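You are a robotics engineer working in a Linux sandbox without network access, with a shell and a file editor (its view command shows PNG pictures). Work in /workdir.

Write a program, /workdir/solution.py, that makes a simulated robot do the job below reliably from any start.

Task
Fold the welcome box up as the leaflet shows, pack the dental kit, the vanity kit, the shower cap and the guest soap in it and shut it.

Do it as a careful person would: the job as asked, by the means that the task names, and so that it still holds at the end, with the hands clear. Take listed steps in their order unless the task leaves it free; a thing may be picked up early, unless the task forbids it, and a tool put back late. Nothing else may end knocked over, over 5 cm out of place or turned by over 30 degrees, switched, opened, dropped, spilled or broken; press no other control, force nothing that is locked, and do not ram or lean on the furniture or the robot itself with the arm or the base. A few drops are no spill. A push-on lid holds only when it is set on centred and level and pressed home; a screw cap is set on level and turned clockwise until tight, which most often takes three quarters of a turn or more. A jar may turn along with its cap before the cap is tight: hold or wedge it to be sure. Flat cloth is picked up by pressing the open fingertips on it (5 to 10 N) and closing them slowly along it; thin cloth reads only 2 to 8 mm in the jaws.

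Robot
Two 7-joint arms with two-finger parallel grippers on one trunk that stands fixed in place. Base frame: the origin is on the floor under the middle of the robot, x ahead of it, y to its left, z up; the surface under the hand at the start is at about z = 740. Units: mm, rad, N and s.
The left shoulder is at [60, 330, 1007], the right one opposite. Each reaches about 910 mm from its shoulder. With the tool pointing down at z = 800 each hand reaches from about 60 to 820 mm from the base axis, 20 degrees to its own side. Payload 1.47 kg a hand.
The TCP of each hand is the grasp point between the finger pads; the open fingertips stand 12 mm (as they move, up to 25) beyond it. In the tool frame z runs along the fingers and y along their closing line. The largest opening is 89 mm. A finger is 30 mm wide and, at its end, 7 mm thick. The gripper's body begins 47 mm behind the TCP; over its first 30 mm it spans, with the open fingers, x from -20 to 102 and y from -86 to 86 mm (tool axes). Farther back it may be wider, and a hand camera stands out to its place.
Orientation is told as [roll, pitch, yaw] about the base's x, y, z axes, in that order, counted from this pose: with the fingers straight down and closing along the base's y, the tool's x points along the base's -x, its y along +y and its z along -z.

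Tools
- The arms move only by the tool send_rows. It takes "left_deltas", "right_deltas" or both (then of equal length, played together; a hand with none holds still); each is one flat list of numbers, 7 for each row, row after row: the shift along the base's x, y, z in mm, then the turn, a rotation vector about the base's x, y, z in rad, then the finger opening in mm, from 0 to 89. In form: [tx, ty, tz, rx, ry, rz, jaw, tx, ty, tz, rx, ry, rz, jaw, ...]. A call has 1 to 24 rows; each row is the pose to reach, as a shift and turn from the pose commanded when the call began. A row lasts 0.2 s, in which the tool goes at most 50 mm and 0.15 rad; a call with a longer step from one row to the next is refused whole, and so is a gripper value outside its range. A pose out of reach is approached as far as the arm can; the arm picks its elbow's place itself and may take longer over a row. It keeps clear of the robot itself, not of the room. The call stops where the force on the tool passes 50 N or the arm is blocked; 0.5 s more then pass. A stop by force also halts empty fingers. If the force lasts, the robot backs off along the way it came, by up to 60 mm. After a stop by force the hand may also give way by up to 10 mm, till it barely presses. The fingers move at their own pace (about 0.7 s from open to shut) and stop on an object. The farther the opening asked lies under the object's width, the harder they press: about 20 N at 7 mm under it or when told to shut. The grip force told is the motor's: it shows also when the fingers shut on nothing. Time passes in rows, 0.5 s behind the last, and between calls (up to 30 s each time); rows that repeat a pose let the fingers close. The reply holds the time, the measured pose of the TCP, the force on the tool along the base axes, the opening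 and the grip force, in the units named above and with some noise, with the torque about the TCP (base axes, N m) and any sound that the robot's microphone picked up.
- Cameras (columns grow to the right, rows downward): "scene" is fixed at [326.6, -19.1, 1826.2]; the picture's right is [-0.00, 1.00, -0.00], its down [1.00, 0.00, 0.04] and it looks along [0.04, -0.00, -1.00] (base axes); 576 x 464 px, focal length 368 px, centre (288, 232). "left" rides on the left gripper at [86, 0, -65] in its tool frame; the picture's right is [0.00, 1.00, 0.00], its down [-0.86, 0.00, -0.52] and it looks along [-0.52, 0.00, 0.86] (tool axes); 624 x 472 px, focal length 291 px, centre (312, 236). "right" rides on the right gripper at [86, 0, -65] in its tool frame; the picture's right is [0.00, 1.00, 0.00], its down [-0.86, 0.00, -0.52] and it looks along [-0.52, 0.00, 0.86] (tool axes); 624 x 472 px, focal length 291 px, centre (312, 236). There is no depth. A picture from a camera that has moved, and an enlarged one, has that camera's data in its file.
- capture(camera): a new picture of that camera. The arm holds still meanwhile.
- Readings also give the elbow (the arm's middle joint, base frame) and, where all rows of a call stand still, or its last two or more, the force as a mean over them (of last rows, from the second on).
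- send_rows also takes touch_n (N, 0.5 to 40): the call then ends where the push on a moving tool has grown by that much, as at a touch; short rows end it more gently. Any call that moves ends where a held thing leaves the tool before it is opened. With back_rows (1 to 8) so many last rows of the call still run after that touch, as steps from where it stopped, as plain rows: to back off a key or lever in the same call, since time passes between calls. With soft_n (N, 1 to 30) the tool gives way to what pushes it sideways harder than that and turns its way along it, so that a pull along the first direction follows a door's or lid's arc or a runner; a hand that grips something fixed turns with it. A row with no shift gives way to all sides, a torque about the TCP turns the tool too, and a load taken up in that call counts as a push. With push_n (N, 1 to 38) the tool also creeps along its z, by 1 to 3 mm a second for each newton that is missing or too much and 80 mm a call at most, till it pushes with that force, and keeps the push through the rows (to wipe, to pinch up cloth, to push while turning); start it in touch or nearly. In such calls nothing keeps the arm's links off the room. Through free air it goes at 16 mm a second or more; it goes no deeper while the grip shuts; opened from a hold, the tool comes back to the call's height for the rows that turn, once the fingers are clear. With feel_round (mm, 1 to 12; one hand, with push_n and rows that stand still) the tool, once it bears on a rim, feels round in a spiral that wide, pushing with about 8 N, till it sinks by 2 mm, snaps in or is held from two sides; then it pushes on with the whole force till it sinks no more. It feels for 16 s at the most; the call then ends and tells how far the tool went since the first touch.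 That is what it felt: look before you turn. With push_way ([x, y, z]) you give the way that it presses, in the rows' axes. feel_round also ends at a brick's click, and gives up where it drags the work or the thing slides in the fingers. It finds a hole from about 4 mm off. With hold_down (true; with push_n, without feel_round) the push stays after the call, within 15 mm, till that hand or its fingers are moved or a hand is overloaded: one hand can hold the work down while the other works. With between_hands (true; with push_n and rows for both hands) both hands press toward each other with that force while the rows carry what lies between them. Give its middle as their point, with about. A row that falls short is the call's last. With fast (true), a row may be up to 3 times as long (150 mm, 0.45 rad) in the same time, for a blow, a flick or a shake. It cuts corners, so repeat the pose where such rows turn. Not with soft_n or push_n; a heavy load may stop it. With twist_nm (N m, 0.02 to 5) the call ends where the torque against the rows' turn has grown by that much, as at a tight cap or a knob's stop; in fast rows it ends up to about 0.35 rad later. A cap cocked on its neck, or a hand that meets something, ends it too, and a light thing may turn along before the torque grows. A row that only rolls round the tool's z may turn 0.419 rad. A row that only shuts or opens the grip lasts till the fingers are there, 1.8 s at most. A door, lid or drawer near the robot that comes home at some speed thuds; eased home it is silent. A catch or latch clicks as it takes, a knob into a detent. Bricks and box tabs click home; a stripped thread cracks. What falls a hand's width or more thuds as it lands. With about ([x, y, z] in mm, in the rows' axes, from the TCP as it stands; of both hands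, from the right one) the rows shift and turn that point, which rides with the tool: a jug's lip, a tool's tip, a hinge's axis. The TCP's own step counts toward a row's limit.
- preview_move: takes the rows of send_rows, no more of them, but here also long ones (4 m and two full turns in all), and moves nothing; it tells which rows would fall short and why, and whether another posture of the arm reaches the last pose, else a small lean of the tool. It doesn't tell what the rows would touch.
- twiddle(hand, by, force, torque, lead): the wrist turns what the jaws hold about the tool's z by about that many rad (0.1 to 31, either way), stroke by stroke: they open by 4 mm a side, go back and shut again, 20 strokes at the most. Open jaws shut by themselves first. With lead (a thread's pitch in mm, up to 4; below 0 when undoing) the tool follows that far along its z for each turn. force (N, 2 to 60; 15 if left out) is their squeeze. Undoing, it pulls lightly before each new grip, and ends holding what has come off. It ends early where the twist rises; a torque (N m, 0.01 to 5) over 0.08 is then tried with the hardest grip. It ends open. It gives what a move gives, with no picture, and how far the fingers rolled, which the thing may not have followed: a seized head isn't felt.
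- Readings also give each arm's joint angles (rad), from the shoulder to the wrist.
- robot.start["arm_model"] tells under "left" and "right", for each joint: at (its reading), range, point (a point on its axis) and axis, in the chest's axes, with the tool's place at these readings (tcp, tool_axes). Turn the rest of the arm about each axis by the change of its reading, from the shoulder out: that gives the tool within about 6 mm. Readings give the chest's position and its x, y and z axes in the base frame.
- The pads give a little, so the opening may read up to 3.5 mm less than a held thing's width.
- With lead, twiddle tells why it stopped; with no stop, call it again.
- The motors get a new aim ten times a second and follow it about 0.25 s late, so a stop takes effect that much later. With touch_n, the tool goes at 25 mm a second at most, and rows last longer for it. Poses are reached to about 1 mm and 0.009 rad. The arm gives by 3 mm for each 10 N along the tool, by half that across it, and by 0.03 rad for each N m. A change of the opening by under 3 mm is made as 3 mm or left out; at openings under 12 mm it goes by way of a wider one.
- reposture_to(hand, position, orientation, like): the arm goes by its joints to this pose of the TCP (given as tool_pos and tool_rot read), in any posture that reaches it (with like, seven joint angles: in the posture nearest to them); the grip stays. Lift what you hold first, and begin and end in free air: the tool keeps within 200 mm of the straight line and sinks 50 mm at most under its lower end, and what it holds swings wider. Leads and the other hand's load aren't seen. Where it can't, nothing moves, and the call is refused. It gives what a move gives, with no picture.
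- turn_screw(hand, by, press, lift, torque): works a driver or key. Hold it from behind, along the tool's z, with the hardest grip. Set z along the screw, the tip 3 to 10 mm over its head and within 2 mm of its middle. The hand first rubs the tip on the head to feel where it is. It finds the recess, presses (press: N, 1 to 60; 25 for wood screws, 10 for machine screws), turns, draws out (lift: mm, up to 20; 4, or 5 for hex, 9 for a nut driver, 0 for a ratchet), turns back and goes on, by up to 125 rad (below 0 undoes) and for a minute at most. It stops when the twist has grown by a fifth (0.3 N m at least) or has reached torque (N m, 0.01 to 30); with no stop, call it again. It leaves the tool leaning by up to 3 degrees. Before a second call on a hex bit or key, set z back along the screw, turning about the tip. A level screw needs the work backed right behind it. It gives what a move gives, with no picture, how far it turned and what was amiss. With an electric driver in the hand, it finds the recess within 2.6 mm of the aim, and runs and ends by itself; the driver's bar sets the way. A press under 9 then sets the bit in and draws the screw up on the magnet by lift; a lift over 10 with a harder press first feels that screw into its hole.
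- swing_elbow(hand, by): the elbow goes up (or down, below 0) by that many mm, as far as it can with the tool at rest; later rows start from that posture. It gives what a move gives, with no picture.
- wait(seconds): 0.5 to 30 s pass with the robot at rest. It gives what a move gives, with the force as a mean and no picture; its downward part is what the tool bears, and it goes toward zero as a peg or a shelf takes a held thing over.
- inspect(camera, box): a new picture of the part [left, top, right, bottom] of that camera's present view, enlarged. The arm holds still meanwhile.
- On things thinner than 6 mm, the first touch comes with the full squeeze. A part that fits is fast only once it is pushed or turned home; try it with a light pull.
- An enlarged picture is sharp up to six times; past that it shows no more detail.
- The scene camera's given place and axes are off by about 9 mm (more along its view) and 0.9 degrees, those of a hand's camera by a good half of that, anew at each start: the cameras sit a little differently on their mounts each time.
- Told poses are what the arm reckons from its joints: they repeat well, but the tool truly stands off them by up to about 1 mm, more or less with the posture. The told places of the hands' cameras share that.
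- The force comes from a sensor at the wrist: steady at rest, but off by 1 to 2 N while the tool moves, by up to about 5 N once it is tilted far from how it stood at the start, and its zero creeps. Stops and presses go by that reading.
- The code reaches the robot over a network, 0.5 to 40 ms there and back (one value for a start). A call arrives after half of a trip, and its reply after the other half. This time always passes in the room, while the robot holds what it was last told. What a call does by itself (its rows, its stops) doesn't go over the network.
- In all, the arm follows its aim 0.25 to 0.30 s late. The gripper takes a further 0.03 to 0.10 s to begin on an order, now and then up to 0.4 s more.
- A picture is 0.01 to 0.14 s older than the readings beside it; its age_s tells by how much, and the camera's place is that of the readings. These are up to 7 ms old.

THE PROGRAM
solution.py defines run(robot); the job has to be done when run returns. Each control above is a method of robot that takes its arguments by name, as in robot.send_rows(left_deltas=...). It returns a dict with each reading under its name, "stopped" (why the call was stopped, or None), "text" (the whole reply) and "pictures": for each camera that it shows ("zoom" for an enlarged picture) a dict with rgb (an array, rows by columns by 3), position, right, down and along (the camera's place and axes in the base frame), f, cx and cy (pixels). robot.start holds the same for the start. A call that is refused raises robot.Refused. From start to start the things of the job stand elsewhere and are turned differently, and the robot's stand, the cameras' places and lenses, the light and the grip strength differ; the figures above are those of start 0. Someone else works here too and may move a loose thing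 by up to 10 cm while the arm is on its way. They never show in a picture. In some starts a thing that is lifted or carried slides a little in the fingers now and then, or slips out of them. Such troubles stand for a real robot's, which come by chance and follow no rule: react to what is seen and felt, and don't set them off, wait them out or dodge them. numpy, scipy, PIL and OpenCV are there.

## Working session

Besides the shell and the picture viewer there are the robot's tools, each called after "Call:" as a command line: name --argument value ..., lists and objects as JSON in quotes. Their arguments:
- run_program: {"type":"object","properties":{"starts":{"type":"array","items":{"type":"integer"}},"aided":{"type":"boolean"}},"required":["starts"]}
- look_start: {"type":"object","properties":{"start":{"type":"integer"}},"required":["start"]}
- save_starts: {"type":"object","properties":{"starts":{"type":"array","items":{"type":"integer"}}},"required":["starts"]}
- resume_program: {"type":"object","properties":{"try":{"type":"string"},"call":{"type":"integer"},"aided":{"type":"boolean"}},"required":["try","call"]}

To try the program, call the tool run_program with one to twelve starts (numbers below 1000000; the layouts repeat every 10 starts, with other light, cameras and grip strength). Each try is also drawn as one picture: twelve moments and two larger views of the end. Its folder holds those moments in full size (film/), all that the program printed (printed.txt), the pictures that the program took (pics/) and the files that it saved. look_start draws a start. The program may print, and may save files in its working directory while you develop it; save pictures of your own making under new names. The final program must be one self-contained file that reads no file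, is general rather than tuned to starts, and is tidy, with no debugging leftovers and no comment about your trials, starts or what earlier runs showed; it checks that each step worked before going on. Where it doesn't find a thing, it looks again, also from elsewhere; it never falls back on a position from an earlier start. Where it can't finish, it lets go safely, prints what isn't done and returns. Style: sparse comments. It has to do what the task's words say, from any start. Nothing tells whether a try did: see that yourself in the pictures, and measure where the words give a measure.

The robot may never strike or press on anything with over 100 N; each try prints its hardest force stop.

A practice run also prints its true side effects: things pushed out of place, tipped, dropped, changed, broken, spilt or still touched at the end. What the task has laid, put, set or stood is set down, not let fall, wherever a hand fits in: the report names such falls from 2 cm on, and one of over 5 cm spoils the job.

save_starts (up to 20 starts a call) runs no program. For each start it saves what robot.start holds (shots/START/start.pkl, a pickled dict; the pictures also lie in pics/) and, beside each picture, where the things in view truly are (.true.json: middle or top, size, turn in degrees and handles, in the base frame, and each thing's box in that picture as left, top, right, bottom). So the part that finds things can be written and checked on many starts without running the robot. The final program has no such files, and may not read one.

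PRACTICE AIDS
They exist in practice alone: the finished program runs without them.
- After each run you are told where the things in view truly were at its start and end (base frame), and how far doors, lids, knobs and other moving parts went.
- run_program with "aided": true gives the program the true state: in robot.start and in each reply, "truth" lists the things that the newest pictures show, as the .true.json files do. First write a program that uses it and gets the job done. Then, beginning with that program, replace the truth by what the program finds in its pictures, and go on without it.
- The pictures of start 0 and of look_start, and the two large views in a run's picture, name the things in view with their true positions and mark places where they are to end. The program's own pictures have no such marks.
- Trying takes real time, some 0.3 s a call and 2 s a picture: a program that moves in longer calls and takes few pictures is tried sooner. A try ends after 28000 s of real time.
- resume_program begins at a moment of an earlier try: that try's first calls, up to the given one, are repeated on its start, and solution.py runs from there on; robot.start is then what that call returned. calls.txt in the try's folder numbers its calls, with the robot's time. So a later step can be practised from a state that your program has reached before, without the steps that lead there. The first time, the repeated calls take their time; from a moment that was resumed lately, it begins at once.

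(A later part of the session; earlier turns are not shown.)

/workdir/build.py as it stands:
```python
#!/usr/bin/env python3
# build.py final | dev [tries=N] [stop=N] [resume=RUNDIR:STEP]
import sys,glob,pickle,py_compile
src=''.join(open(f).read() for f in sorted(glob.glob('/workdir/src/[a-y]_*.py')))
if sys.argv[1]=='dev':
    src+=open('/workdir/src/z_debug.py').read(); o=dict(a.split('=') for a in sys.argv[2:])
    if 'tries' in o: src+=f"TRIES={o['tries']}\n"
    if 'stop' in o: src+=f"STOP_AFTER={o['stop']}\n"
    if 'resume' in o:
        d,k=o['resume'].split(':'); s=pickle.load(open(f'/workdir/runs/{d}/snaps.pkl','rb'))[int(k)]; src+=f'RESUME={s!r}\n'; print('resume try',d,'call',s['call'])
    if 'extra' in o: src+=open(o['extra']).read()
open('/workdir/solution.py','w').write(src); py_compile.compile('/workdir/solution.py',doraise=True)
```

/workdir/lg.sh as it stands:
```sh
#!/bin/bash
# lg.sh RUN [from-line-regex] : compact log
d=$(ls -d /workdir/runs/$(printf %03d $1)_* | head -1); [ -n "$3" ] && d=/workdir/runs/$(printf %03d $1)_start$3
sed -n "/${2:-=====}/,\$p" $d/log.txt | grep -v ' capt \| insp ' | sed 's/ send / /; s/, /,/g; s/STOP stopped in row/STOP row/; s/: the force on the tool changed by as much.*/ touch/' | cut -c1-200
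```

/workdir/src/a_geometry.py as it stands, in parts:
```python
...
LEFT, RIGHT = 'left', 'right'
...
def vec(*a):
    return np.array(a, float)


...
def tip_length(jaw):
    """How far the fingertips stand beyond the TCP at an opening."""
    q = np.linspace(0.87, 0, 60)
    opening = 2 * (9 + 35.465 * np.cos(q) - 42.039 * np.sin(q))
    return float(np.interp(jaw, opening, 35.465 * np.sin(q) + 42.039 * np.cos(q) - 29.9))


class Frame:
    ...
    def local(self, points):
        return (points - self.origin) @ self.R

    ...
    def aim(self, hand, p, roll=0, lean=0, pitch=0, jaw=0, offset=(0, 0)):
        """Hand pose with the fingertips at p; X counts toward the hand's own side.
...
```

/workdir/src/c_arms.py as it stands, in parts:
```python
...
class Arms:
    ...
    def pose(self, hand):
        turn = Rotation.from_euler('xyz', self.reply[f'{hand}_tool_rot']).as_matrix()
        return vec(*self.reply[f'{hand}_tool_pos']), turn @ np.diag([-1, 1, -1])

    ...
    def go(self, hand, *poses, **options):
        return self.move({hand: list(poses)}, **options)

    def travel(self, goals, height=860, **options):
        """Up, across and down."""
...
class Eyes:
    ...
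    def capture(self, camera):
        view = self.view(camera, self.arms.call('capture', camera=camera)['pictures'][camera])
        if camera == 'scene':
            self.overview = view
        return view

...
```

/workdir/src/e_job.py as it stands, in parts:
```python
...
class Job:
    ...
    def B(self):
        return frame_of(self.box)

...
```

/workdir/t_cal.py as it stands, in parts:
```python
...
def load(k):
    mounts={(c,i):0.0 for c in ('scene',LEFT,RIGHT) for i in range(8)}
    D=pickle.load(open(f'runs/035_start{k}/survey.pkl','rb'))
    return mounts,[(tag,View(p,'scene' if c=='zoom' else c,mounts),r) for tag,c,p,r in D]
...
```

Call:
run_program --starts '[0,2,3,5]' --aided true

```text
start 0: the program ran to its end; ended at 103 s after 74 calls; force stops 0; side effects: none; picture: runs/046_start0/film.png
truly, at the start (base frame, mm): welcome box middle [432.0, -39.0, 741.0], turned -81.0 degrees; dental kit middle [541.0, -299.0, 749.0], turned 64.0 degrees; welcome box inside top [433.0, -39.0, 742.0], turned -81.0 degrees; vanity kit middle [386.0, -393.0, 749.0], turned -180.0 degrees; shower cap middle [618.0, 246.0, 749.0], turned 68.0 degrees; guest soap middle [347.0, 252.0, 749.0], turned 49.0 degrees; welcome box left side middle [414.0, 82.0, 741.0], turned to 0.0 degrees (shut 90.0, open 0.0); welcome box left back ear middle [508.0, 95.0, 741.0], turned to 0.0 degrees (shut 90.0, open 0.0); welcome box right side middle [450.0, -160.0, 741.0], turned to 0.0 degrees (shut 90.0, open 0.0); welcome box right front ear middle [354.0, -174.0, 741.0], turned to -0.0 degrees (shut 90.0, open 0.0); welcome box left front ear middle [318.0, 67.0, 741.0], turned to -0.0 degrees (shut 90.0, open 0.0); welcome box right back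 ear middle [544.0, -146.0, 741.0], turned to 0.0 degrees (shut 90.0, open 0.0); welcome box left lid wing middle [604.0, 100.0, 741.0], turned to 0.0 degrees (shut 90.0, open 0.0); welcome box back wall middle [526.0, -25.0, 741.0], turned to -0.0 degrees (shut 90.0, open 0.0); welcome box front wall middle [337.0, -53.0, 741.0], turned to -0.0 degrees (shut 90.0, open 0.0); welcome box wall top middle [309.0, -58.0, 741.0], turned to -0.0 degrees (shut 90.0, open 0.0)
truly, at the end (base frame, mm): welcome box middle [381.0, 1.0, 741.0], turned -53.0 degrees; dental kit middle [541.0, -358.0, 749.0], turned 64.0 degrees; welcome box inside top [382.0, 1.0, 742.0], turned -53.0 degrees; vanity kit middle [386.0, -393.0, 749.0], turned -180.0 degrees; shower cap middle [629.0, 317.0, 749.0], turned 68.0 degrees; guest soap middle [347.0, 252.0, 749.0], turned 49.0 degrees; welcome box left side middle [308.0, 99.0, 741.0], turned to 0.1 degrees (shut 90.0, open 0.0); welcome box left front ear middle [231.0, 41.0, 741.0], turned to 0.1 degrees (shut 90.0, open 0.0); welcome box left back ear middle [385.0, 155.0, 741.0], turned to 0.1 degrees (shut 90.0, open 0.0); welcome box front wall middle [305.0, -57.0, 741.0], turned to 0.0 degrees (shut 90.0, open 0.0); welcome box wall top middle [282.0, -73.0, 741.0], turned to -0.0 degrees (shut 90.0, open 0.0); welcome box back wall middle [458.0, 58.0, 741.0], turned to -0.0 degrees (shut 90.0, open 0.0); welcome box inner wall middle [260.0, -90.0, 741.0], turned to -0.0 degrees (shut 90.0, open 0.0); welcome box left lid wing middle [467.0, 205.0, 741.0], turned to 0.0 degrees (shut 90.0, open 0.0); welcome box right front ear middle [377.0, -155.0, 741.0], turned to 0.1 degrees (shut 90.0, open 0.0); welcome box right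 side middle [454.0, -97.0, 741.0], turned to 0.1 degrees (shut 90.0, open 0.0)
truly, parts that move: welcome box left side turns from 90 (shut) to 0 (open) degrees: 0 at the start, 0 to 0.1 on the way, 0.1 at the end; welcome box left back ear turns from 90 (shut) to 0 (open) degrees: 0 at the start, 0 to 0.1 on the way, 0.1 at the end; welcome box right side turns from 90 (shut) to 0 (open) degrees: 0 at the start, 0 to 0.1 on the way, 0.1 at the end; welcome box right front ear turns from 90 (shut) to 0 (open) degrees: -0 at the start, -0 to 0.1 on the way, 0.1 at the end; welcome box left front ear turns from 90 (shut) to 0 (open) degrees: -0 at the start, -0 to 0.1 on the way, 0.1 at the end; welcome box right back ear turns from 90 (shut) to 0 (open) degrees: 0 at the start, 0 to 0.1 on the way, 0.1 at the end; welcome box left lid wing turns from 90 (shut) to 0 (open) degrees: 0 at the start, 0 to 0 on the way, 0 at the end; welcome box back wall turns from 90 (shut) to 0 (open) degrees: -0 at the start, -0 to -0 on the way, -0 at the end
Trying to fold up the sides: a move ended early (left hand out of reach, approached as far as the arm can).
The left hand could not be drawn back: a move ended early (left hand out of reach, approached as far as the arm can).
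Not done: fold up the sides
edge 275.0 end {'fro': 0, 'top': 0, 'inn': 0, 'bac': 0, 'RS': 0, 'RFE': 0, 'RBE': 0, 'LS': 0, 'LW': 0, 'LFE': 0, 'LBE': 0}

start 2: the program ran to its end; ended at 161 s after 106 calls; force stops 0; side effects: none; picture: runs/046_start2/film.png
truly, at the start (base frame, mm): welcome box middle [588.0, 59.0, 741.0], turned -149.0 degrees; dental kit middle [590.0, -317.0, 749.0], turned -55.0 degrees; welcome box inside top [589.0, 58.0, 742.0], turned -149.0 degrees; vanity kit middle [415.0, -156.0, 749.0], turned -4.0 degrees; shower cap middle [693.0, 366.0, 749.0], turned 111.0 degrees; guest soap middle [580.0, 298.0, 749.0], turned -32.0 degrees; welcome box left front ear middle [642.0, 205.0, 741.0], turned to -0.0 degrees (shut 90.0, open 0.0); welcome box inner wall middle [509.0, 189.0, 741.0], turned to -0.0 degrees (shut 90.0, open 0.0); welcome box wall top middle [524.0, 165.0, 741.0], turned to -0.0 degrees (shut 90.0, open 0.0); welcome box front wall middle [538.0, 141.0, 741.0], turned to -0.0 degrees (shut 90.0, open 0.0); welcome box right back ear middle [533.0, -85.0, 741.0], turned to 0.0 degrees (shut 90.0, open 0.0); welcome box right side middle [484.0, -4.0, 741.0], turned to 0.0 degrees (shut 90.0, open 0.0); welcome box right lid wing middle [591.0, -163.0, 741.0], turned to 0.0 degrees (shut 90.0, open 0.0); welcome box left side middle [692.0, 122.0, 741.0], turned to 0.0 degrees (shut 90.0, open 0.0); welcome box right front ear middle [434.0, 78.0, 741.0], turned to -0.0 degrees (shut 90.0, open 0.0); welcome box back wall middle [638.0, -23.0, 741.0], turned to -0.0 degrees (shut 90.0, open 0.0)
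truly, at the end (base frame, mm): welcome box middle [393.0, -7.0, 741.0], turned -75.0 degrees; dental kit middle [590.0, -317.0, 749.0], turned -55.0 degrees; welcome box inside top [394.0, -7.0, 742.0], turned -75.0 degrees; vanity kit middle [417.0, -245.0, 749.0], turned -4.0 degrees; shower cap middle [693.0, 366.0, 749.0], turned 111.0 degrees; guest soap middle [590.0, 328.0, 749.0], turned -31.0 degrees; welcome box right side middle [418.0, -104.0, 767.0], turned to 81.9 degrees (shut 90.0, open 0.0); welcome box right front ear middle [325.0, -128.0, 766.0], turned to -0.8 degrees (shut 90.0, open 0.0); welcome box left back ear middle [454.0, 134.0, 741.0], turned to 0.0 degrees (shut 90.0, open 0.0); welcome box left side middle [362.0, 111.0, 741.0], turned to 0.7 degrees (shut 90.0, open 0.0); welcome box right back ear middle [510.0, -80.0, 766.0], turned to -0.9 degrees (shut 90.0, open 0.0); welcome box left lid wing middle [549.0, 150.0, 741.0], turned to 0.0 degrees (shut 90.0, open 0.0); welcome box left front ear middle [269.0, 86.0, 741.0], turned to -0.0 degrees (shut 90.0, open 0.0); welcome box back wall middle [485.0, 17.0, 741.0], turned to -0.0 degrees (shut 90.0, open 0.0); welcome box front wall middle [300.0, -31.0, 741.0], turned to 0.0 degrees (shut 90.0, open 0.0); welcome box right lid wing middle [606.0, -68.0, 741.0], turned to 0.0 degrees (shut 90.0, open 0.0)
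truly, parts that move: welcome box left front ear turns from 90 (shut) to 0 (open) degrees: -0 at the start, -0 to 0.1 on the way, -0 at the end; welcome box inner wall turns from 90 (shut) to 0 (open) degrees: -0 at the start, -0 to -0 on the way, -0 at the end; welcome box wall top turns from 90 (shut) to 0 (open) degrees: -0 at the start, -0 to -0 on the way, -0 at the end; welcome box front wall turns from 90 (shut) to 0 (open) degrees: -0 at the start, -0 to 0.1 on the way, 0 at the end; welcome box right back ear turns from 90 (shut) to 0 (open) degrees: 0 at the start, -5.6 to 0.1 on the way, -0.9 at the end; welcome box right side turns from 90 (shut) to 0 (open) degrees: 0 at the start, 0 to 140.2 on the way, 81.9 at the end; welcome box right lid wing turns from 90 (shut) to 0 (open) degrees: 0 at the start, 0 to 0 on the way, 0 at the end; welcome box left side turns from 90 (shut) to 0 (open) degrees: 0 at the start, 0 to 0.7 on the way, 0.7 at the end
Trying to fold up the sides: the finger did not get under the left side.
Not done: fold up the sides
edge 326.0 end {'fro': 0, 'top': 0, 'inn': 0, 'bac': 0, 'lid': 0, 'RS': 82, 'RW': 0, 'RFE': -1, 'RBE': -1, 'LS': 1, 'LW': 0, 'LFE': 0, 'LBE': 0}

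start 3: the program ran to its end; ended at 469 s after 298 calls; force stops 0; side effects: none; picture: runs/046_start3/film.png
truly, at the start (base frame, mm): welcome box middle [527.0, -48.0, 741.0], turned -83.0 degrees; dental kit middle [467.0, -350.0, 749.0], turned -90.0 degrees; welcome box inside top [528.0, -48.0, 742.0], turned -83.0 degrees; vanity kit middle [619.0, -374.0, 749.0], turned -93.0 degrees; shower cap middle [488.0, 225.0, 749.0], turned 31.0 degrees; guest soap middle [665.0, 168.0, 749.0], turned -113.0 degrees; welcome box left front ear middle [417.0, 62.0, 741.0], turned to -0.0 degrees (shut 90.0, open 0.0); welcome box left side middle [513.0, 73.0, 741.0], turned to 0.0 degrees (shut 90.0, open 0.0); welcome box right side middle [541.0, -169.0, 741.0], turned to 0.0 degrees (shut 90.0, open 0.0); welcome box right front ear middle [445.0, -180.0, 741.0], turned to -0.0 degrees (shut 90.0, open 0.0); welcome box left back ear middle [607.0, 84.0, 741.0], turned to 0.0 degrees (shut 90.0, open 0.0); welcome box right back ear middle [636.0, -158.0, 741.0], turned to 0.0 degrees (shut 90.0, open 0.0); welcome box front wall middle [432.0, -59.0, 741.0], turned to -0.0 degrees (shut 90.0, open 0.0); welcome box wall top middle [404.0, -62.0, 741.0], turned to -0.0 degrees (shut 90.0, open 0.0); welcome box inner wall middle [376.0, -66.0, 741.0], turned to -0.0 degrees (shut 90.0, open 0.0); welcome box back wall middle [622.0, -37.0, 741.0], turned to -0.0 degrees (shut 90.0, open 0.0)
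truly, at the end (base frame, mm): welcome box middle [473.0, -8.0, 741.0], turned -89.0 degrees; welcome box inside top [474.0, -8.0, 742.0], turned -89.0 degrees; welcome box right side middle [474.0, -104.0, 767.0], turned to 89.5 degrees (shut 90.0, open 0.0); welcome box right lid wing middle [477.0, -98.0, 771.0], turned to 98.8 degrees (shut 90.0, open 0.0); welcome box left side middle [472.0, 88.0, 767.0], turned to 89.5 degrees (shut 90.0, open 0.0); welcome box left lid wing middle [475.0, 80.0, 771.0], turned to 102.9 degrees (shut 90.0, open 0.0); welcome box lid middle [479.0, -8.0, 791.0], turned to 94.2 degrees (shut 90.0, open 0.0); welcome box wall top middle [406.0, -9.0, 793.0], turned to 86.6 degrees (shut 90.0, open 0.0); welcome box back wall middle [544.0, -7.0, 767.0], turned to 87.8 degrees (shut 90.0, open 0.0); welcome box lid flap middle [412.0, -9.0, 766.0], turned to 85.7 degrees (shut 90.0, open 0.0); welcome box inner wall middle [408.0, -9.0, 768.0], turned to 92.6 degrees (shut 90.0, open 0.0); welcome box front wall middle [403.0, -9.0, 767.0], turned to 89.5 degrees (shut 90.0, open 0.0)
truly, parts that move: welcome box left front ear turns from 90 (shut) to 0 (open) degrees: -0 at the start, -4.9 to 160 on the way, 89.6 at the end; welcome box left side turns from 90 (shut) to 0 (open) degrees: 0 at the start, 0 to 140 on the way, 89.5 at the end; welcome box right side turns from 90 (shut) to 0 (open) degrees: 0 at the start, 0 to 139.2 on the way, 89.5 at the end; welcome box right front ear turns from 90 (shut) to 0 (open) degrees: -0 at the start, -3.4 to 159.6 on the way, 89.6 at the end; welcome box left back ear turns from 90 (shut) to 0 (open) degrees: 0 at the start, -4.8 to 159 on the way, 89.6 at the end; welcome box right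 back ear turns from 90 (shut) to 0 (open) degrees: 0 at the start, -3.4 to 160.7 on the way, 89.6 at the end; welcome box front wall turns from 90 (shut) to 0 (open) degrees: -0 at the start, -0 to 90.6 on the way, 89.5 at the end; welcome box wall top turns from 90 (shut) to 0 (open) degrees: -0 at the start, -0 to 92.6 on the way, 86.6 at the end
edge 326.0 end {'fro': 90, 'top': 87, 'inn': 93, 'bac': 88, 'lid': 94, 'fla': 86, 'RS': 90, 'RW': 99, 'RFE': 90, 'RBE': 90, 'LS': 90, 'LW': 103, 'LFE': 90, 'LBE': 90}

start 5: the program ran to its end; ended at 90 s after 62 calls; force stops 0; side effects: none; picture: runs/046_start5/film.png
truly, at the start (base frame, mm): welcome box middle [653.0, 84.0, 741.0], turned 71.0 degrees; dental kit middle [479.0, -176.0, 749.0], turned -160.0 degrees; welcome box inside top [652.0, 84.0, 742.0], turned 71.0 degrees; vanity kit middle [625.0, -197.0, 749.0], turned -35.0 degrees; shower cap middle [620.0, 325.0, 749.0], turned 107.0 degrees; guest soap middle [487.0, 339.0, 749.0], turned -20.0 degrees; welcome box lid flap middle [392.0, 172.0, 741.0], turned to 0.0 degrees (shut 90.0, open 0.0); welcome box right lid wing middle [508.0, 252.0, 741.0], turned to 0.0 degrees (shut 90.0, open 0.0); welcome box lid middle [475.0, 144.0, 741.0], turned to 0.0 degrees (shut 90.0, open 0.0); welcome box left lid wing middle [436.0, 39.0, 741.0], turned to 0.0 degrees (shut 90.0, open 0.0); welcome box back wall middle [563.0, 115.0, 741.0], turned to -0.0 degrees (shut 90.0, open 0.0); welcome box right back ear middle [602.0, 230.0, 741.0], turned to 0.0 degrees (shut 90.0, open 0.0); welcome box left back ear middle [524.0, -1.0, 741.0], turned to 0.0 degrees (shut 90.0, open 0.0); welcome box right side middle [692.0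, 200.0, 741.0], turned to 0.0 degrees (shut 90.0, open 0.0); welcome box left side middle [614.0, -32.0, 741.0], turned to 0.0 degrees (shut 90.0, open 0.0)
truly, at the end (base frame, mm): welcome box middle [615.0, 16.0, 741.0], turned 67.0 degrees; dental kit middle [460.0, -347.0, 749.0], turned -160.0 degrees; welcome box inside top [614.0, 17.0, 742.0], turned 67.0 degrees; vanity kit middle [655.0, -337.0, 749.0], turned -35.0 degrees; shower cap middle [620.0, 325.0, 749.0], turned 107.0 degrees; guest soap middle [487.0, 339.0, 749.0], turned -20.0 degrees; welcome box left side middle [567.0, -96.0, 741.0], turned to 0.1 degrees (shut 90.0, open 0.0); welcome box back wall middle [528.0, 54.0, 741.0], turned to 0.0 degrees (shut 90.0, open 0.0); welcome box left back ear middle [480.0, -58.0, 741.0], turned to 0.1 degrees (shut 90.0, open 0.0); welcome box front wall middle [703.0, -22.0, 741.0], turned to 0.0 degrees (shut 90.0, open 0.0); welcome box left front ear middle [656.0, -134.0, 741.0], turned to 0.1 degrees (shut 90.0, open 0.0); welcome box wall top middle [729.0, -33.0, 741.0], turned to 0.0 degrees (shut 90.0, open 0.0); welcome box inner wall middle [755.0, -44.0, 741.0], turned to -0.0 degrees (shut 90.0, open 0.0); welcome box right side middle [664.0, 128.0, 741.0], turned to 0.1 degrees (shut 90.0, open 0.0); welcome box lid middle [443.0, 91.0, 741.0], turned to -0.0 degrees (shut 90.0, open 0.0); welcome box left lid wing middle [395.0, -11.0, 741.0], turned to 0.0 degrees (shut 90.0, open 0.0)
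truly, parts that move: welcome box lid flap turns from 90 (shut) to 0 (open) degrees: 0 at the start, 0 to 0 on the way, 0 at the end; welcome box right lid wing turns from 90 (shut) to 0 (open) degrees: 0 at the start, 0 to 0 on the way, 0 at the end; welcome box lid turns from 90 (shut) to 0 (open) degrees: 0 at the start, 0 to 0 on the way, -0 at the end; welcome box left lid wing turns from 90 (shut) to 0 (open) degrees: 0 at the start, 0 to 0 on the way, 0 at the end; welcome box back wall turns from 90 (shut) to 0 (open) degrees: -0 at the start, -0 to -0 on the way, 0 at the end; welcome box right back ear turns from 90 (shut) to 0 (open) degrees: 0 at the start, 0 to 0 on the way, 0 at the end; welcome box left back ear turns from 90 (shut) to 0 (open) degrees: 0 at the start, 0 to 0.1 on the way, 0.1 at the end; welcome box right side turns from 90 (shut) to 0 (open) degrees: 0 at the start, 0 to 0.1 on the way, 0.1 at the end
Trying to fold up the sides: a move ended early (left hand out of reach, approached as far as the arm can).
The left hand could not be drawn back: a move ended early (left hand out of reach, approached as far as the arm can).
Not done: fold up the sides
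edge 326.0 end {'fro': 0, 'top': 0, 'inn': 0, 'bac': 0, 'lid': 0, 'RS': 0, 'RBE': 0, 'LS': 0, 'LW': 0, 'LFE': 0, 'LBE': 0}
```

```bash
cd /workdir && for s in 0 2 5; do echo "#### $s"; grep -v ' capt \| insp ' runs/046_start$s/log.txt | tail -n 16 | head -n 13 | sed 's/ send / /; s/, /,/g; s/right hand out of reach,approached as far as the arm can//; s/left hand out of reach,approached as far as the arm can//' | cut -c1-260; done; ./lg.sh 46 '===== 4' 3 | head -42
```

```text
#### 0
53 84.9 slide_to/drag |r [418,-38,752] F=[2.8,-3.5,15.2] w=91.6 
   OBS [402.2,7.0,-63.3] err [0.2,0.6,-0.0] 
56 87.8 slide_to/drag |r [406,-41,752] F=[2.8,-2.9,13.6] w=91.6 
   OBS [387.9,6.7,-55.9] err [0.1,1.1,-0.2] 
59 90.8 slide_to/drag |r [403,-45,751] F=[2.6,-2.3,14.9] w=91.6 
   OBS [385.1,4.0,-53.5] err [0.3,1.2,-0.1] 
62 92.2 slide_to/drag |r [401,-47,751] F=[2.8,1.7,13.9] w=91.1 
   OBS [384.3,3.4,-53.3] err [0.5,1.2,0.0] 
65 95.4 fold_sides/fold_side |l [256,128,837] F=[1.2,0.0,1.1] w=0.0  NOTE  row 8 (row 8: the arm would meet the robot's body; short by 37.0 mm and 0.122 rad)
66 96.4 let_go/grip |r [401,-47,751] F=[3.1,0.6,14.5] w=91.1 
67 97.5 _run_code/let_go |r [403,-57,821] F=[0.0,-0.2,-0.2] w=88.7  STOP stopped in row 2 (right hand): the held thing left the tool; the commanded pose is now the measured one
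68 98.2 _run_code/let_go |r [409,-54,830] F=[0.0,-0.4,-0.2] w=88.7 
69 101.0 let_go/stand_back |r [419,-254,961] F=[-0.3,0.1,-0.1] w=88.4 
#### 2
86 138.1 slide_to/drag |r [409,-49,754] F=[2.7,-3.8,14.7] w=90.8 
   OBS [402.9,4.2,-84.1] err [1.1,0.4,0.2] 
89 141.0 slide_to/drag |r [404,-51,752] F=[3.3,-2.6,12.5] w=91.1 
   OBS [395.2,3.2,-78.1] err [1.2,0.2,0.4] 
92 144.0 slide_to/drag |r [402,-53,751] F=[2.9,-2.0,13.6] w=91.1 
   OBS [392.9,2.2,-76.7] err [1.1,0.4,0.2] 
95 148.1 fold_sides/fold_side |l [291,163,773] F=[0.3,0.2,0.2] w=0.0 
96 150.5 fold_sides/fold_side |l [294,150,746] F=[-0.1,0.3,0.1] w=0.0  STOP stopped in row 2 (left hand): the force on the tool changed by as much as was asked; the commanded pose now li
97 151.5 let_go/grip |r [401,-53,751] F=[2.0,-2.5,14.4] w=91.1 
98 152.5 _run_code/let_go |r [400,-64,822] F=[-0.2,0.0,0.0] w=88.8  STOP stopped in row 2 (right hand): the held thing left the tool; the commanded pose is now the measured one
99 153.3 _run_code/let_go |r [404,-64,830] F=[-0.2,0.1,0.2] w=88.8 
100 155.7 let_go/stand_back |r [423,-254,962] F=[-0.2,0.0,-0.1] w=88.8 
101 157.1 let_go/grip |l [294,150,746] F=[0.1,0.0,-0.2] w=20.1 
#### 5
45 69.5 carry/grip |r [461,-346,772] F=[-0.1,0.1,0.3] w=36.7 
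46 70.2 carry/lift |r [461,-347,800] F=[-0.1,-0.1,0.8] w=36.7 
47 74.6 clear_way/stand_back |r [560,-254,962] F=[-0.2,-0.1,0.0] w=88.9 
===== 2 fold up the sides call 47
48 79.9 slide_to/press |l [632,54,869] F=[0.0,-0.5,0.2] w=88.9 
49 81.5 slide_to/press |l [637,36,763] F=[0.1,-0.3,0.3] w=88.9 
50 82.7 slide_to/press |l [638,36,756] F=[0.2,-0.4,0.8] w=88.9  STOP stopped in row 1 (left hand): the force on the tool changed by as much as was asked; the commanded pose now li
51 83.9 press/bear_down |l [638,36,755] F=[-3.9,2.6,14.8] w=89.1 
   OBS [653.9,83.1,71.4] err [-0.3,-0.1,0.0] 
54 86.0 slide_to/drag |l [589,-32,753] F=[2.7,3.3,11.6] w=91.3  NOTE  row 6 (row 6: joint 1 at its end (1 is at the shoulder); short by 10.0 mm and 0.0 rad)
55 86.9 stand_back/lift |l [585,-32,780] F=[0.0,-0.1,0.0] w=88.9  STOP stopped in row 2 (left hand): the held thing left the tool; the commanded pose is now the measured one NOTE  row 2 (row 2: joint 1 at its end (1 is at the shoulder); short by 35.0 mm and 0.
56 87.9 stand_back/lift |l [590,-30,816] F=[0.0,-0.2,0.0] w=88.9  NOTE  row 2 (row 2: joint 1 at its end (1 is at the shoulder); short by 7.0 mm and 0.0 rad)
57 88.6 let_go/stand_back |r [560,-254,962] F=[-0.2,-0.3,0.3] w=88.9 
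===== 4 fold the front wall call 142
143 228.2 fold_front/hold_side |l [509,105,830] F=[-0.3,0.1,-0.1] w=43.6 
144 229.9 fold_front/hold_side |l [498,99,774] F=[-0.1,0.2,-0.4] w=29.5 
145 231.3 hold_side/grip |l [498,99,774] F=[-0.2,0.0,-0.5] w=1.9 LS=91
146 232.4 hold_side/bear_down |l [499,99,774] F=[-3.6,0.4,12.5] w=1.9 
   OBS [476.6,3.9,-91.0] err [1.0,-0.4,0.0] LBE=98/91
149 236.2 _run_code/fold_front |r [264,-18,773] F=[1.1,0.4,0.2] w=0.0 
150 238.5 _run_code/fold_front |r [282,-18,744] F=[-1.2,-0.1,0.3] w=0.0 
151 241.0 _run_code/fold_front |r [388,-20,843] F=[-0.5,0.5,-0.4] w=0.0 fro=83 top=7 inn=6
152 243.6 _run_code/fold_front |r [412,-20,811] F=[-0.7,0.4,3.3] w=42.8 fro=91 top=72 inn=12 RS=86 RFE=106 LFE=95
153 244.5 _run_code/fold_front |r [415,-20,806] F=[-0.4,1.0,3.3] w=38.4 top=90 RS=91 RFE=102
154 245.5 _run_code/fold_front |r [420,-20,805] F=[3.8,-2.3,12.9] w=37.6 inn=14
155 246.4 _run_code/fold_front |r [420,-20,800] F=[3.4,-1.1,11.1] w=32.4 top=64 inn=68 RFE=98 LFE=97
156 247.4 _run_code/fold_front |r [416,-20,788] F=[1.2,-0.2,1.0] w=25.6 fro=88 top=87 inn=66 RS=89 RFE=90 LFE=90
157 248.5 _run_code/fold_front |r [418,-20,783] F=[1.0,0.2,0.8] w=25.6 top=90
158 249.4 _run_code/fold_front |r [416,-20,777] F=[1.5,0.6,1.2] w=20.8 top=93 inn=71
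159 251.3 _run_code/fold_front |r [411,-20,776] F=[0.2,-0.8,4.0] w=8.4 fro=90 top=74 inn=104
160 252.7 _run_code/fold_front |r [410,-20,776] F=[-0.4,0.9,3.5] w=6.5 inn=106
161 254.0 _run_code/fold_front |r [408,-20,777] F=[0.3,-0.2,0.2] w=24.4 top=76 inn=103
162 255.0 fold_front/lift |r [408,-21,847] F=[0.4,0.3,-0.3] w=24.4 
163 256.4 fold_front/grip |l [499,100,768] F=[0.4,0.5,2.7] w=30.4 
164 257.5 fold_front/lift |l [498,100,841] F=[-0.6,-0.1,-0.5] w=30.0 
165 261.2 fold_front/stand_back |r [507,-254,962] F=[0.8,0.0,-0.3] w=88.8 |l [507,254,961] F=[0.0,0.4,-0.7] w=88.3 
   OBS [478.5,0.2,-91.2] err [1.5,-0.8,-0.0] fro=88/nan top=89/76 LBE=102/91
===== 5 lock its tabs call 168
169 264.1 _run_code/lock_tabs |r [411,-8,826] F=[0.4,-0.4,-0.3] w=0.0 
170 265.9 _run_code/lock_tabs |r [412,-8,819] F=[0.5,0.2,0.1] w=0.0 top=83 inn=97 LS=89 STOP row 6 (right hand) touch
171 267.4 lock_tabs/bear_down |r [413,-8,818] F=[-0.5,-2.0,8.5] w=0.0 top=87 inn=92 NOTE heard click,click
172 269.0 lock_tabs/bear_down |r [413,-8,818] F=[-6.8,-5.7,25.5] w=0.0 top=89 inn=90
173 269.7 lock_tabs/lift |r [411,-8,837] F=[0.0,-0.2,-0.5] w=0.0 
174 272.1 lock_tabs/stand_back |r [509,-255,962] F=[0.7,-0.4,-0.1] w=88.8 
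   OBS [478.2,0.2,-91.2] err [1.2,-0.4,0.0] LBE=101/90
===== 6 fold the back wall,wings and flap call 177
178 274.8 fold_lid/raise_lid |l [412,32,826] F=[-0.7,-0.2,-0.6] w=34.8 
179 276.0 fold_lid/raise_lid |l [412,32,779] F=[-0.5,-0.1,-0.2] w=34.8 
180 277.3 raise_lid/grip |l [412,32,779] F=[-0.3,-0.1,0.0] w=6.5 
181 278.9 fold_lid/raise_lid |l [395,32,777] F=[0.0,-0.1,-0.5] w=6.5 bac=-3
182 283.6 fold_lid/raise_lid |r [651,-135,857] F=[0.9,0.1,0.8] w=60.0 
183 285.2 raise_lid/grip |r [652,-135,857] F=[0.6,0.7,0.7] w=1.9 
184 287.1 fold_lid/raise_lid |r [640,-135,835] F=[2.8,-0.7,1.1] w=1.9 |l [411,32,779] F=[-2.6,1.2,0.0] w=6.5 lid=3
185 288.8 fold_lid/raise_lid |r [546,-133,874] F=[1.8,-0.8,1.0] w=1.9 inn=92 lid=1
186 290.0 raise_lid/grip |r [546,-133,874] F=[0.9,0.1,0.8] w=13.9 lid=4
```

```bash
cd /workdir && cat kin.py; python3 - <<'E'
import pickle,numpy as np
s=pickle.load(open('/workdir/shots/0/start.pkl','rb'))
for h in ('left','right'):
    m=s['arm_model'][h]; print(h,{k:v for k,v in m.items() if k!='joints'})
    for j in m['joints']: print('  ',j)
for n in range(10):
    s=pickle.load(open(f'/workdir/shots/{n}/start.pkl','rb')); print(n,s['left_joint angles'],s['right_joint angles'],s['chest position'],s['left_tool_pos'],s['right_tool_pos'])
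E
```

```text
import pickle, numpy as np
from scipy.spatial.transform import Rotation as Rot
S=pickle.load(open('/workdir/shots/0/start.pkl','rb')); M=S['arm_model']; CH=np.array([0,0,1007.])
def rot(a,t):
    K=np.array([[0,-a[2],a[1]],[a[2],0,-a[0]],[-a[1],a[0],0]]); return np.eye(3)+np.sin(t)*K+(1-np.cos(t))*K@K
def fk(h,q):
    m=M[h]; R=np.eye(3); t=np.zeros(3); P=[];A=[]
    for i in range(7):
        a=np.array(m['axis'][i]); a/=np.linalg.norm(a); p=np.array(m['point'][i])
        P.append(R@p+t+CH); A.append(R@a)
        Ri=rot(a,q[i]-m['at'][i]); t=t+R@(p-Ri@p); R=R@Ri
    return R@np.array(m['tcp'])+t+CH, R@np.array(m['tool_axes']).T, np.array(P), np.array(A)
def ik(h,p,Q,q0=None,it=150):
    m=M[h]; rg=np.array(m['range']); q=np.array(m['at'] if q0 is None else q0,float); mid=rg.mean(1); half=(rg[:,1]-rg[:,0])/2
    for k in range(it):
        x,R,P,A=fk(h,q); e=np.r_[(p-x)/300,Rot.from_matrix(Q@R.T).as_rotvec()]
        J=np.r_[np.cross(A,x-P).T/300,A.T]
        Ji=J.T@np.linalg.inv(J@J.T+1e-4*np.eye(6)); u=(q-mid)/half
        dq=Ji@e+(np.eye(7)-Ji@J)@(-0.3*u**7)*(k<it-30)
        n=np.abs(dq).max(); q=np.clip(q+dq*min(1,0.15/max(n,1e-9)),rg[:,0]+.02,rg[:,1]-.02)
        if n<1e-4: break
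    x,R,P,A=fk(h,q)
    return q,np.linalg.norm(p-x),np.linalg.norm(Rot.from_matrix(Q@R.T).as_rotvec())
left {'at': [0.70145, -0.16493, -0.21764, 2.09963, -0.03805, 1.20323, -2.64121], 'range': [[-3.05433, 3.05433], [-2.02458, 2.05949], [-3.05433, 3.05433], [-0.05236, 3.15905], [-3.05433, 3.05433], [-1.65806, 3.10669], [-3.05433, 3.05433]], 'point': [[60.0, 330.0, 0.0], [60.0, 330.0, 0.0], [23.2, 361.1, 289.0], [69.2, 337.1, 297.4], [375.5, 173.0, 246.7], [375.5, 173.0, 246.7], [442.2, 136.5, 149.7]], 'axis': [[0.0, 0.0, -1.0], [0.6454, 0.7639, 0.0], [0.1254, -0.106, -0.9864], [0.4675, 0.8833, -0.0355], [-0.8188, 0.4478, 0.3592], [0.4798, 0.8774, 0.0001], [-0.0002, 0.0, 1.0]], 'slides': [False, False, False, False, False, False, False], 'tcp': [442.2, 136.5, -0.1], 'tool_axes': [[-1.0, 0.0001, -0.0002], [0.0001, 1.0, 0.0], [0.0002, 0.0, -1.0]]}Traceback (most recent call last):
  File "<stdin>", line 5, in <module>
KeyError: 'joints'
```

View /workdir/runs/046_start0/film.png

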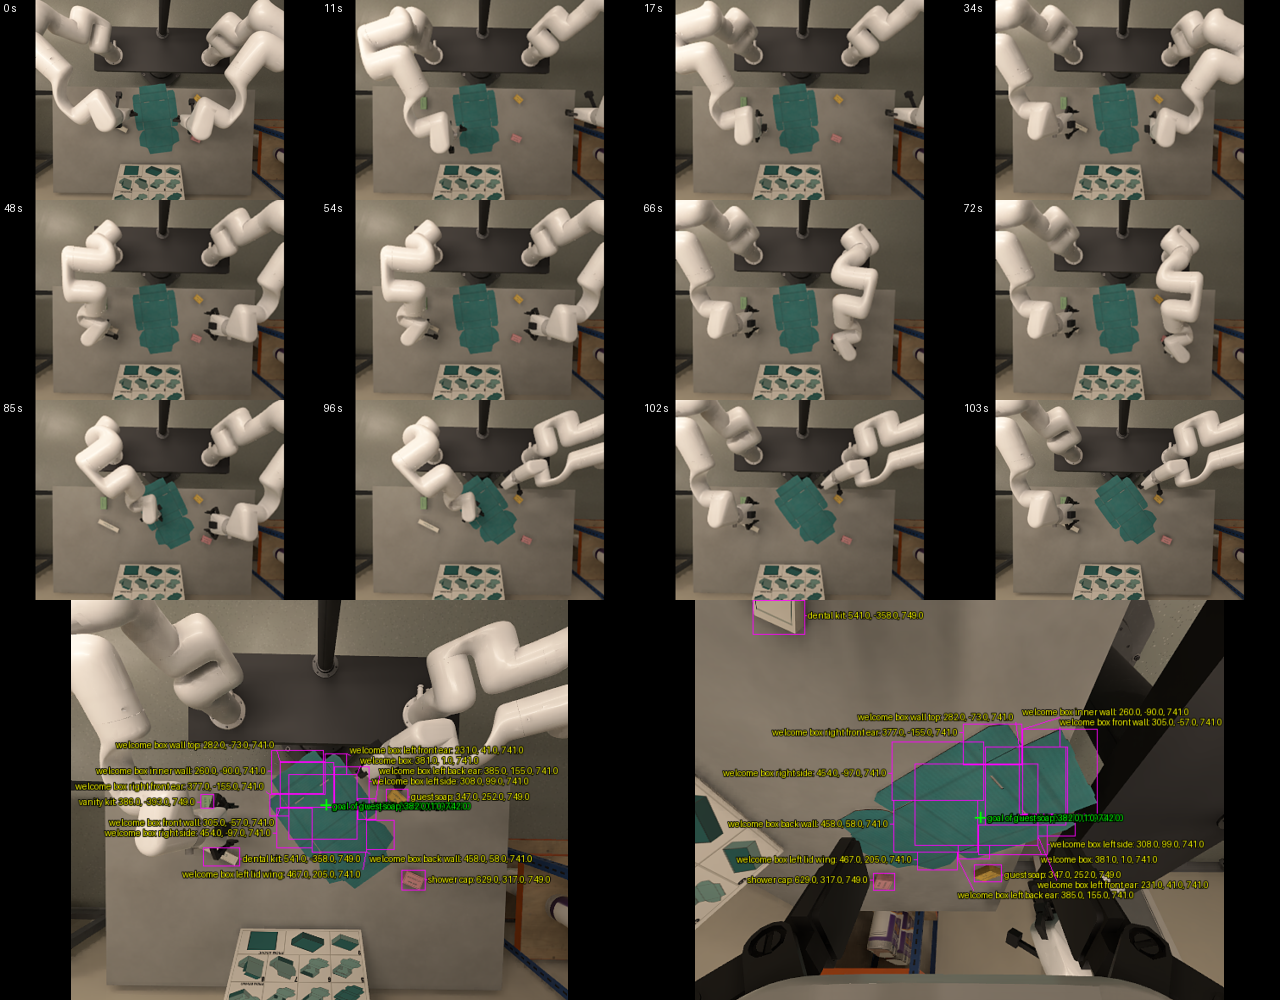

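```bash
cd /workdir && cat > tmp/x.py <<'E'
def run(robot):
    job=Job(robot); a=job.arms; job.box.update(x=391.8,y=1.8,yaw=-76.9); B=job.B; h=LEFT
    def sh(t=''):
        r=a.reply; T={x['name'].replace('welcome box ',''):x for x in r.get('truth',[])}
        P,Q=a.pose(h); tip=B.local(P+Q[:,2]*tip_length(0))
        print(t,np.round(tip,1),np.round(vec(*r['left_contact_force'])@B.R,1),(r['stopped'] or '')[:20],[T[k]['now'] for k in ('left side','left front ear') if k in T],np.round(r['left_joint angles'],1))
    job.eyes.capture(LEFT); sh()
    Y=-64
    for lean in (30,42):
        tip=lambda X,Z:B.aim(h,(X,Y,Z),lean=lean,offset=(0,-7))
        a.travel({h:tip(166,15)},800)
        for Z in (-4,-8,-12,-16,-22):
            a.go(h,tip(160,Z)); a.go(h,tip(151-max(-Z-8,0)*0.3,Z))
            for X in np.arange(149,139,-2)-max(-Z-8,0)*0.3:
                a.go(h,tip(X,Z),least=2)
                f=np.linalg.norm(a.reply['left_contact_force'])
                if f>0.9: break
            sh(f'lean {lean} Z {Z} X {X:.1f}')
            a.go(h,tip(160,Z))
E
./build.py dev extra=tmp/x.py
```

```text
(no output)
```

Call:
resume_program --try "046_start2" --call 94 --aided true

```text
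start 2: the program ran to its end; ended at 207 s after 69 calls; force stops 0; side effects: amenity is still touched; picture: runs/047_start2/film.png
truly, at the start (base frame, mm): welcome box middle [588.0, 59.0, 741.0], turned -149.0 degrees; dental kit middle [590.0, -317.0, 749.0], turned -55.0 degrees; welcome box inside top [589.0, 58.0, 742.0], turned -149.0 degrees; vanity kit middle [415.0, -156.0, 749.0], turned -4.0 degrees; shower cap middle [693.0, 366.0, 749.0], turned 111.0 degrees; guest soap middle [580.0, 298.0, 749.0], turned -32.0 degrees; welcome box left front ear middle [642.0, 205.0, 741.0], turned to -0.0 degrees (shut 90.0, open 0.0); welcome box inner wall middle [509.0, 189.0, 741.0], turned to -0.0 degrees (shut 90.0, open 0.0); welcome box wall top middle [524.0, 165.0, 741.0], turned to -0.0 degrees (shut 90.0, open 0.0); welcome box front wall middle [538.0, 141.0, 741.0], turned to -0.0 degrees (shut 90.0, open 0.0); welcome box right back ear middle [533.0, -85.0, 741.0], turned to 0.0 degrees (shut 90.0, open 0.0); welcome box right side middle [484.0, -4.0, 741.0], turned to 0.0 degrees (shut 90.0, open 0.0); welcome box right lid wing middle [591.0, -163.0, 741.0], turned to 0.0 degrees (shut 90.0, open 0.0); welcome box left side middle [692.0, 122.0, 741.0], turned to 0.0 degrees (shut 90.0, open 0.0); welcome box right front ear middle [434.0, 78.0, 741.0], turned to -0.0 degrees (shut 90.0, open 0.0); welcome box back wall middle [638.0, -23.0, 741.0], turned to -0.0 degrees (shut 90.0, open 0.0)
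truly, at the end (base frame, mm): welcome box middle [391.0, 2.0, 741.0], turned -77.0 degrees; dental kit middle [590.0, -317.0, 749.0], turned -55.0 degrees; welcome box inside top [392.0, 3.0, 742.0], turned -77.0 degrees; vanity kit middle [417.0, -245.0, 749.0], turned -4.0 degrees; shower cap middle [693.0, 366.0, 749.0], turned 111.0 degrees; guest soap middle [590.0, 328.0, 749.0], turned -31.0 degrees; welcome box right side middle [414.0, -95.0, 767.0], turned to 81.9 degrees (shut 90.0, open 0.0); welcome box left front ear middle [270.0, 99.0, 742.0], turned to -0.0 degrees (shut 90.0, open 0.0); welcome box left side middle [363.0, 121.0, 742.0], turned to 1.3 degrees (shut 90.0, open 0.0); welcome box right front ear middle [320.0, -117.0, 766.0], turned to -0.8 degrees (shut 90.0, open 0.0); welcome box front wall middle [298.0, -19.0, 741.0], turned to 0.0 degrees (shut 90.0, open 0.0); welcome box right back ear middle [506.0, -74.0, 766.0], turned to -0.8 degrees (shut 90.0, open 0.0); welcome box back wall middle [484.0, 24.0, 741.0], turned to 0.0 degrees (shut 90.0, open 0.0); welcome box wall top middle [270.0, -26.0, 741.0], turned to -0.0 degrees (shut 90.0, open 0.0); welcome box inner wall middle [243.0, -32.0, 741.0], turned to -0.0 degrees (shut 90.0, open 0.0); welcome box left back ear middle [456.0, 142.0, 742.0], turned to 0.0 degrees (shut 90.0, open 0.0)
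truly, parts that move: welcome box left front ear turns from 90 (shut) to 0 (open) degrees: -0 at the start, -0 to 0.1 on the way, -0 at the end; welcome box inner wall turns from 90 (shut) to 0 (open) degrees: -0 at the start, -0 to -0 on the way, -0 at the end; welcome box wall top turns from 90 (shut) to 0 (open) degrees: -0 at the start, -0 to -0 on the way, -0 at the end; welcome box front wall turns from 90 (shut) to 0 (open) degrees: -0 at the start, -0 to 0.1 on the way, 0 at the end; welcome box right back ear turns from 90 (shut) to 0 (open) degrees: 0 at the start, -5.6 to 0.1 on the way, -0.8 at the end; welcome box right side turns from 90 (shut) to 0 (open) degrees: 0 at the start, 0 to 140.2 on the way, 81.9 at the end; welcome box right lid wing turns from 90 (shut) to 0 (open) degrees: 0 at the start, 0 to 0 on the way, 0 at the end; welcome box left side turns from 90 (shut) to 0 (open) degrees: 0 at the start, 0 to 1.9 on the way, 1.3 at the end
 [-229.6   85.4  198.5] [-0.2  0.  -0.2]  [0.1, -0.0] [ 1.3 -0.9 -1.1  2.4 -0.5  1.1  2.2]
lean 30 Z -4 X 143.0 [-150.7  -63.3   -7.3] [-2.2 -0.3 -0.4]  [0.1, -0.0] [ 1.6 -1.1 -1.9  2.9 -1.9  0.5  1.6]
lean 30 Z -8 X 147.0 [-155.4  -63.5  -11.9] [-4.2 -1.7 -0.4]  [0.1, -0.0] [ 1.6 -1.1 -2.   2.9 -1.9  0.5  1.6]
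lean 30 Z -12 X 145.8 [-154.1  -63.8  -16.2] [-3.4 -0.6 -0.4]  [0.4, -0.0] [ 1.6 -1.2 -2.   2.9 -1.9  0.6  1.6]
lean 30 Z -16 X 142.6 [-151.9  -63.   -19.5] [-5.7 -0.2 -0.2]  [0.3, -0.0] [ 1.6 -1.2 -2.   2.9 -1.9  0.6  1.6]
lean 30 Z -22 X 140.8 [-148.3  -63.   -25.7] [-2.  -0.6 -0.4]  [0.9, -0.0] [ 1.7 -1.2 -2.   2.9 -2.   0.6  1.7]
lean 42 Z -4 X 141.0 [-149.1  -63.    -9. ] [-4.5 -2.   0. ]  [0.1, -0.0] [ 1.5 -1.3 -2.2  2.9 -2.   0.5  1.4]
lean 42 Z -8 X 145.0 [-152.8  -63.1  -13.1] [-3.6 -0.8  0.2]  [-0.0, -0.0] [ 1.5 -1.3 -2.2  2.9 -2.   0.4  1.3]
lean 42 Z -12 X 141.8 [-149.4  -62.5  -16.9] [-2.3 -0.1 -0.1]  [1.9, -0.0] [ 1.5 -1.3 -2.2  2.9 -2.   0.5  1.4]
lean 42 Z -16 X 138.6 [-146.3  -62.5  -21.2] [-1.6 -0.6 -0.4]  [1.5, -0.0] [ 1.5 -1.4 -2.2  2.9 -2.   0.5  1.4]
lean 42 Z -22 X 136.8 [-143.8  -62.4  -27.1] [-0.2  0.   0.1]  [1.3, -0.0] [ 1.5 -1.4 -2.3  2.9 -2.1  0.5  1.4]
```

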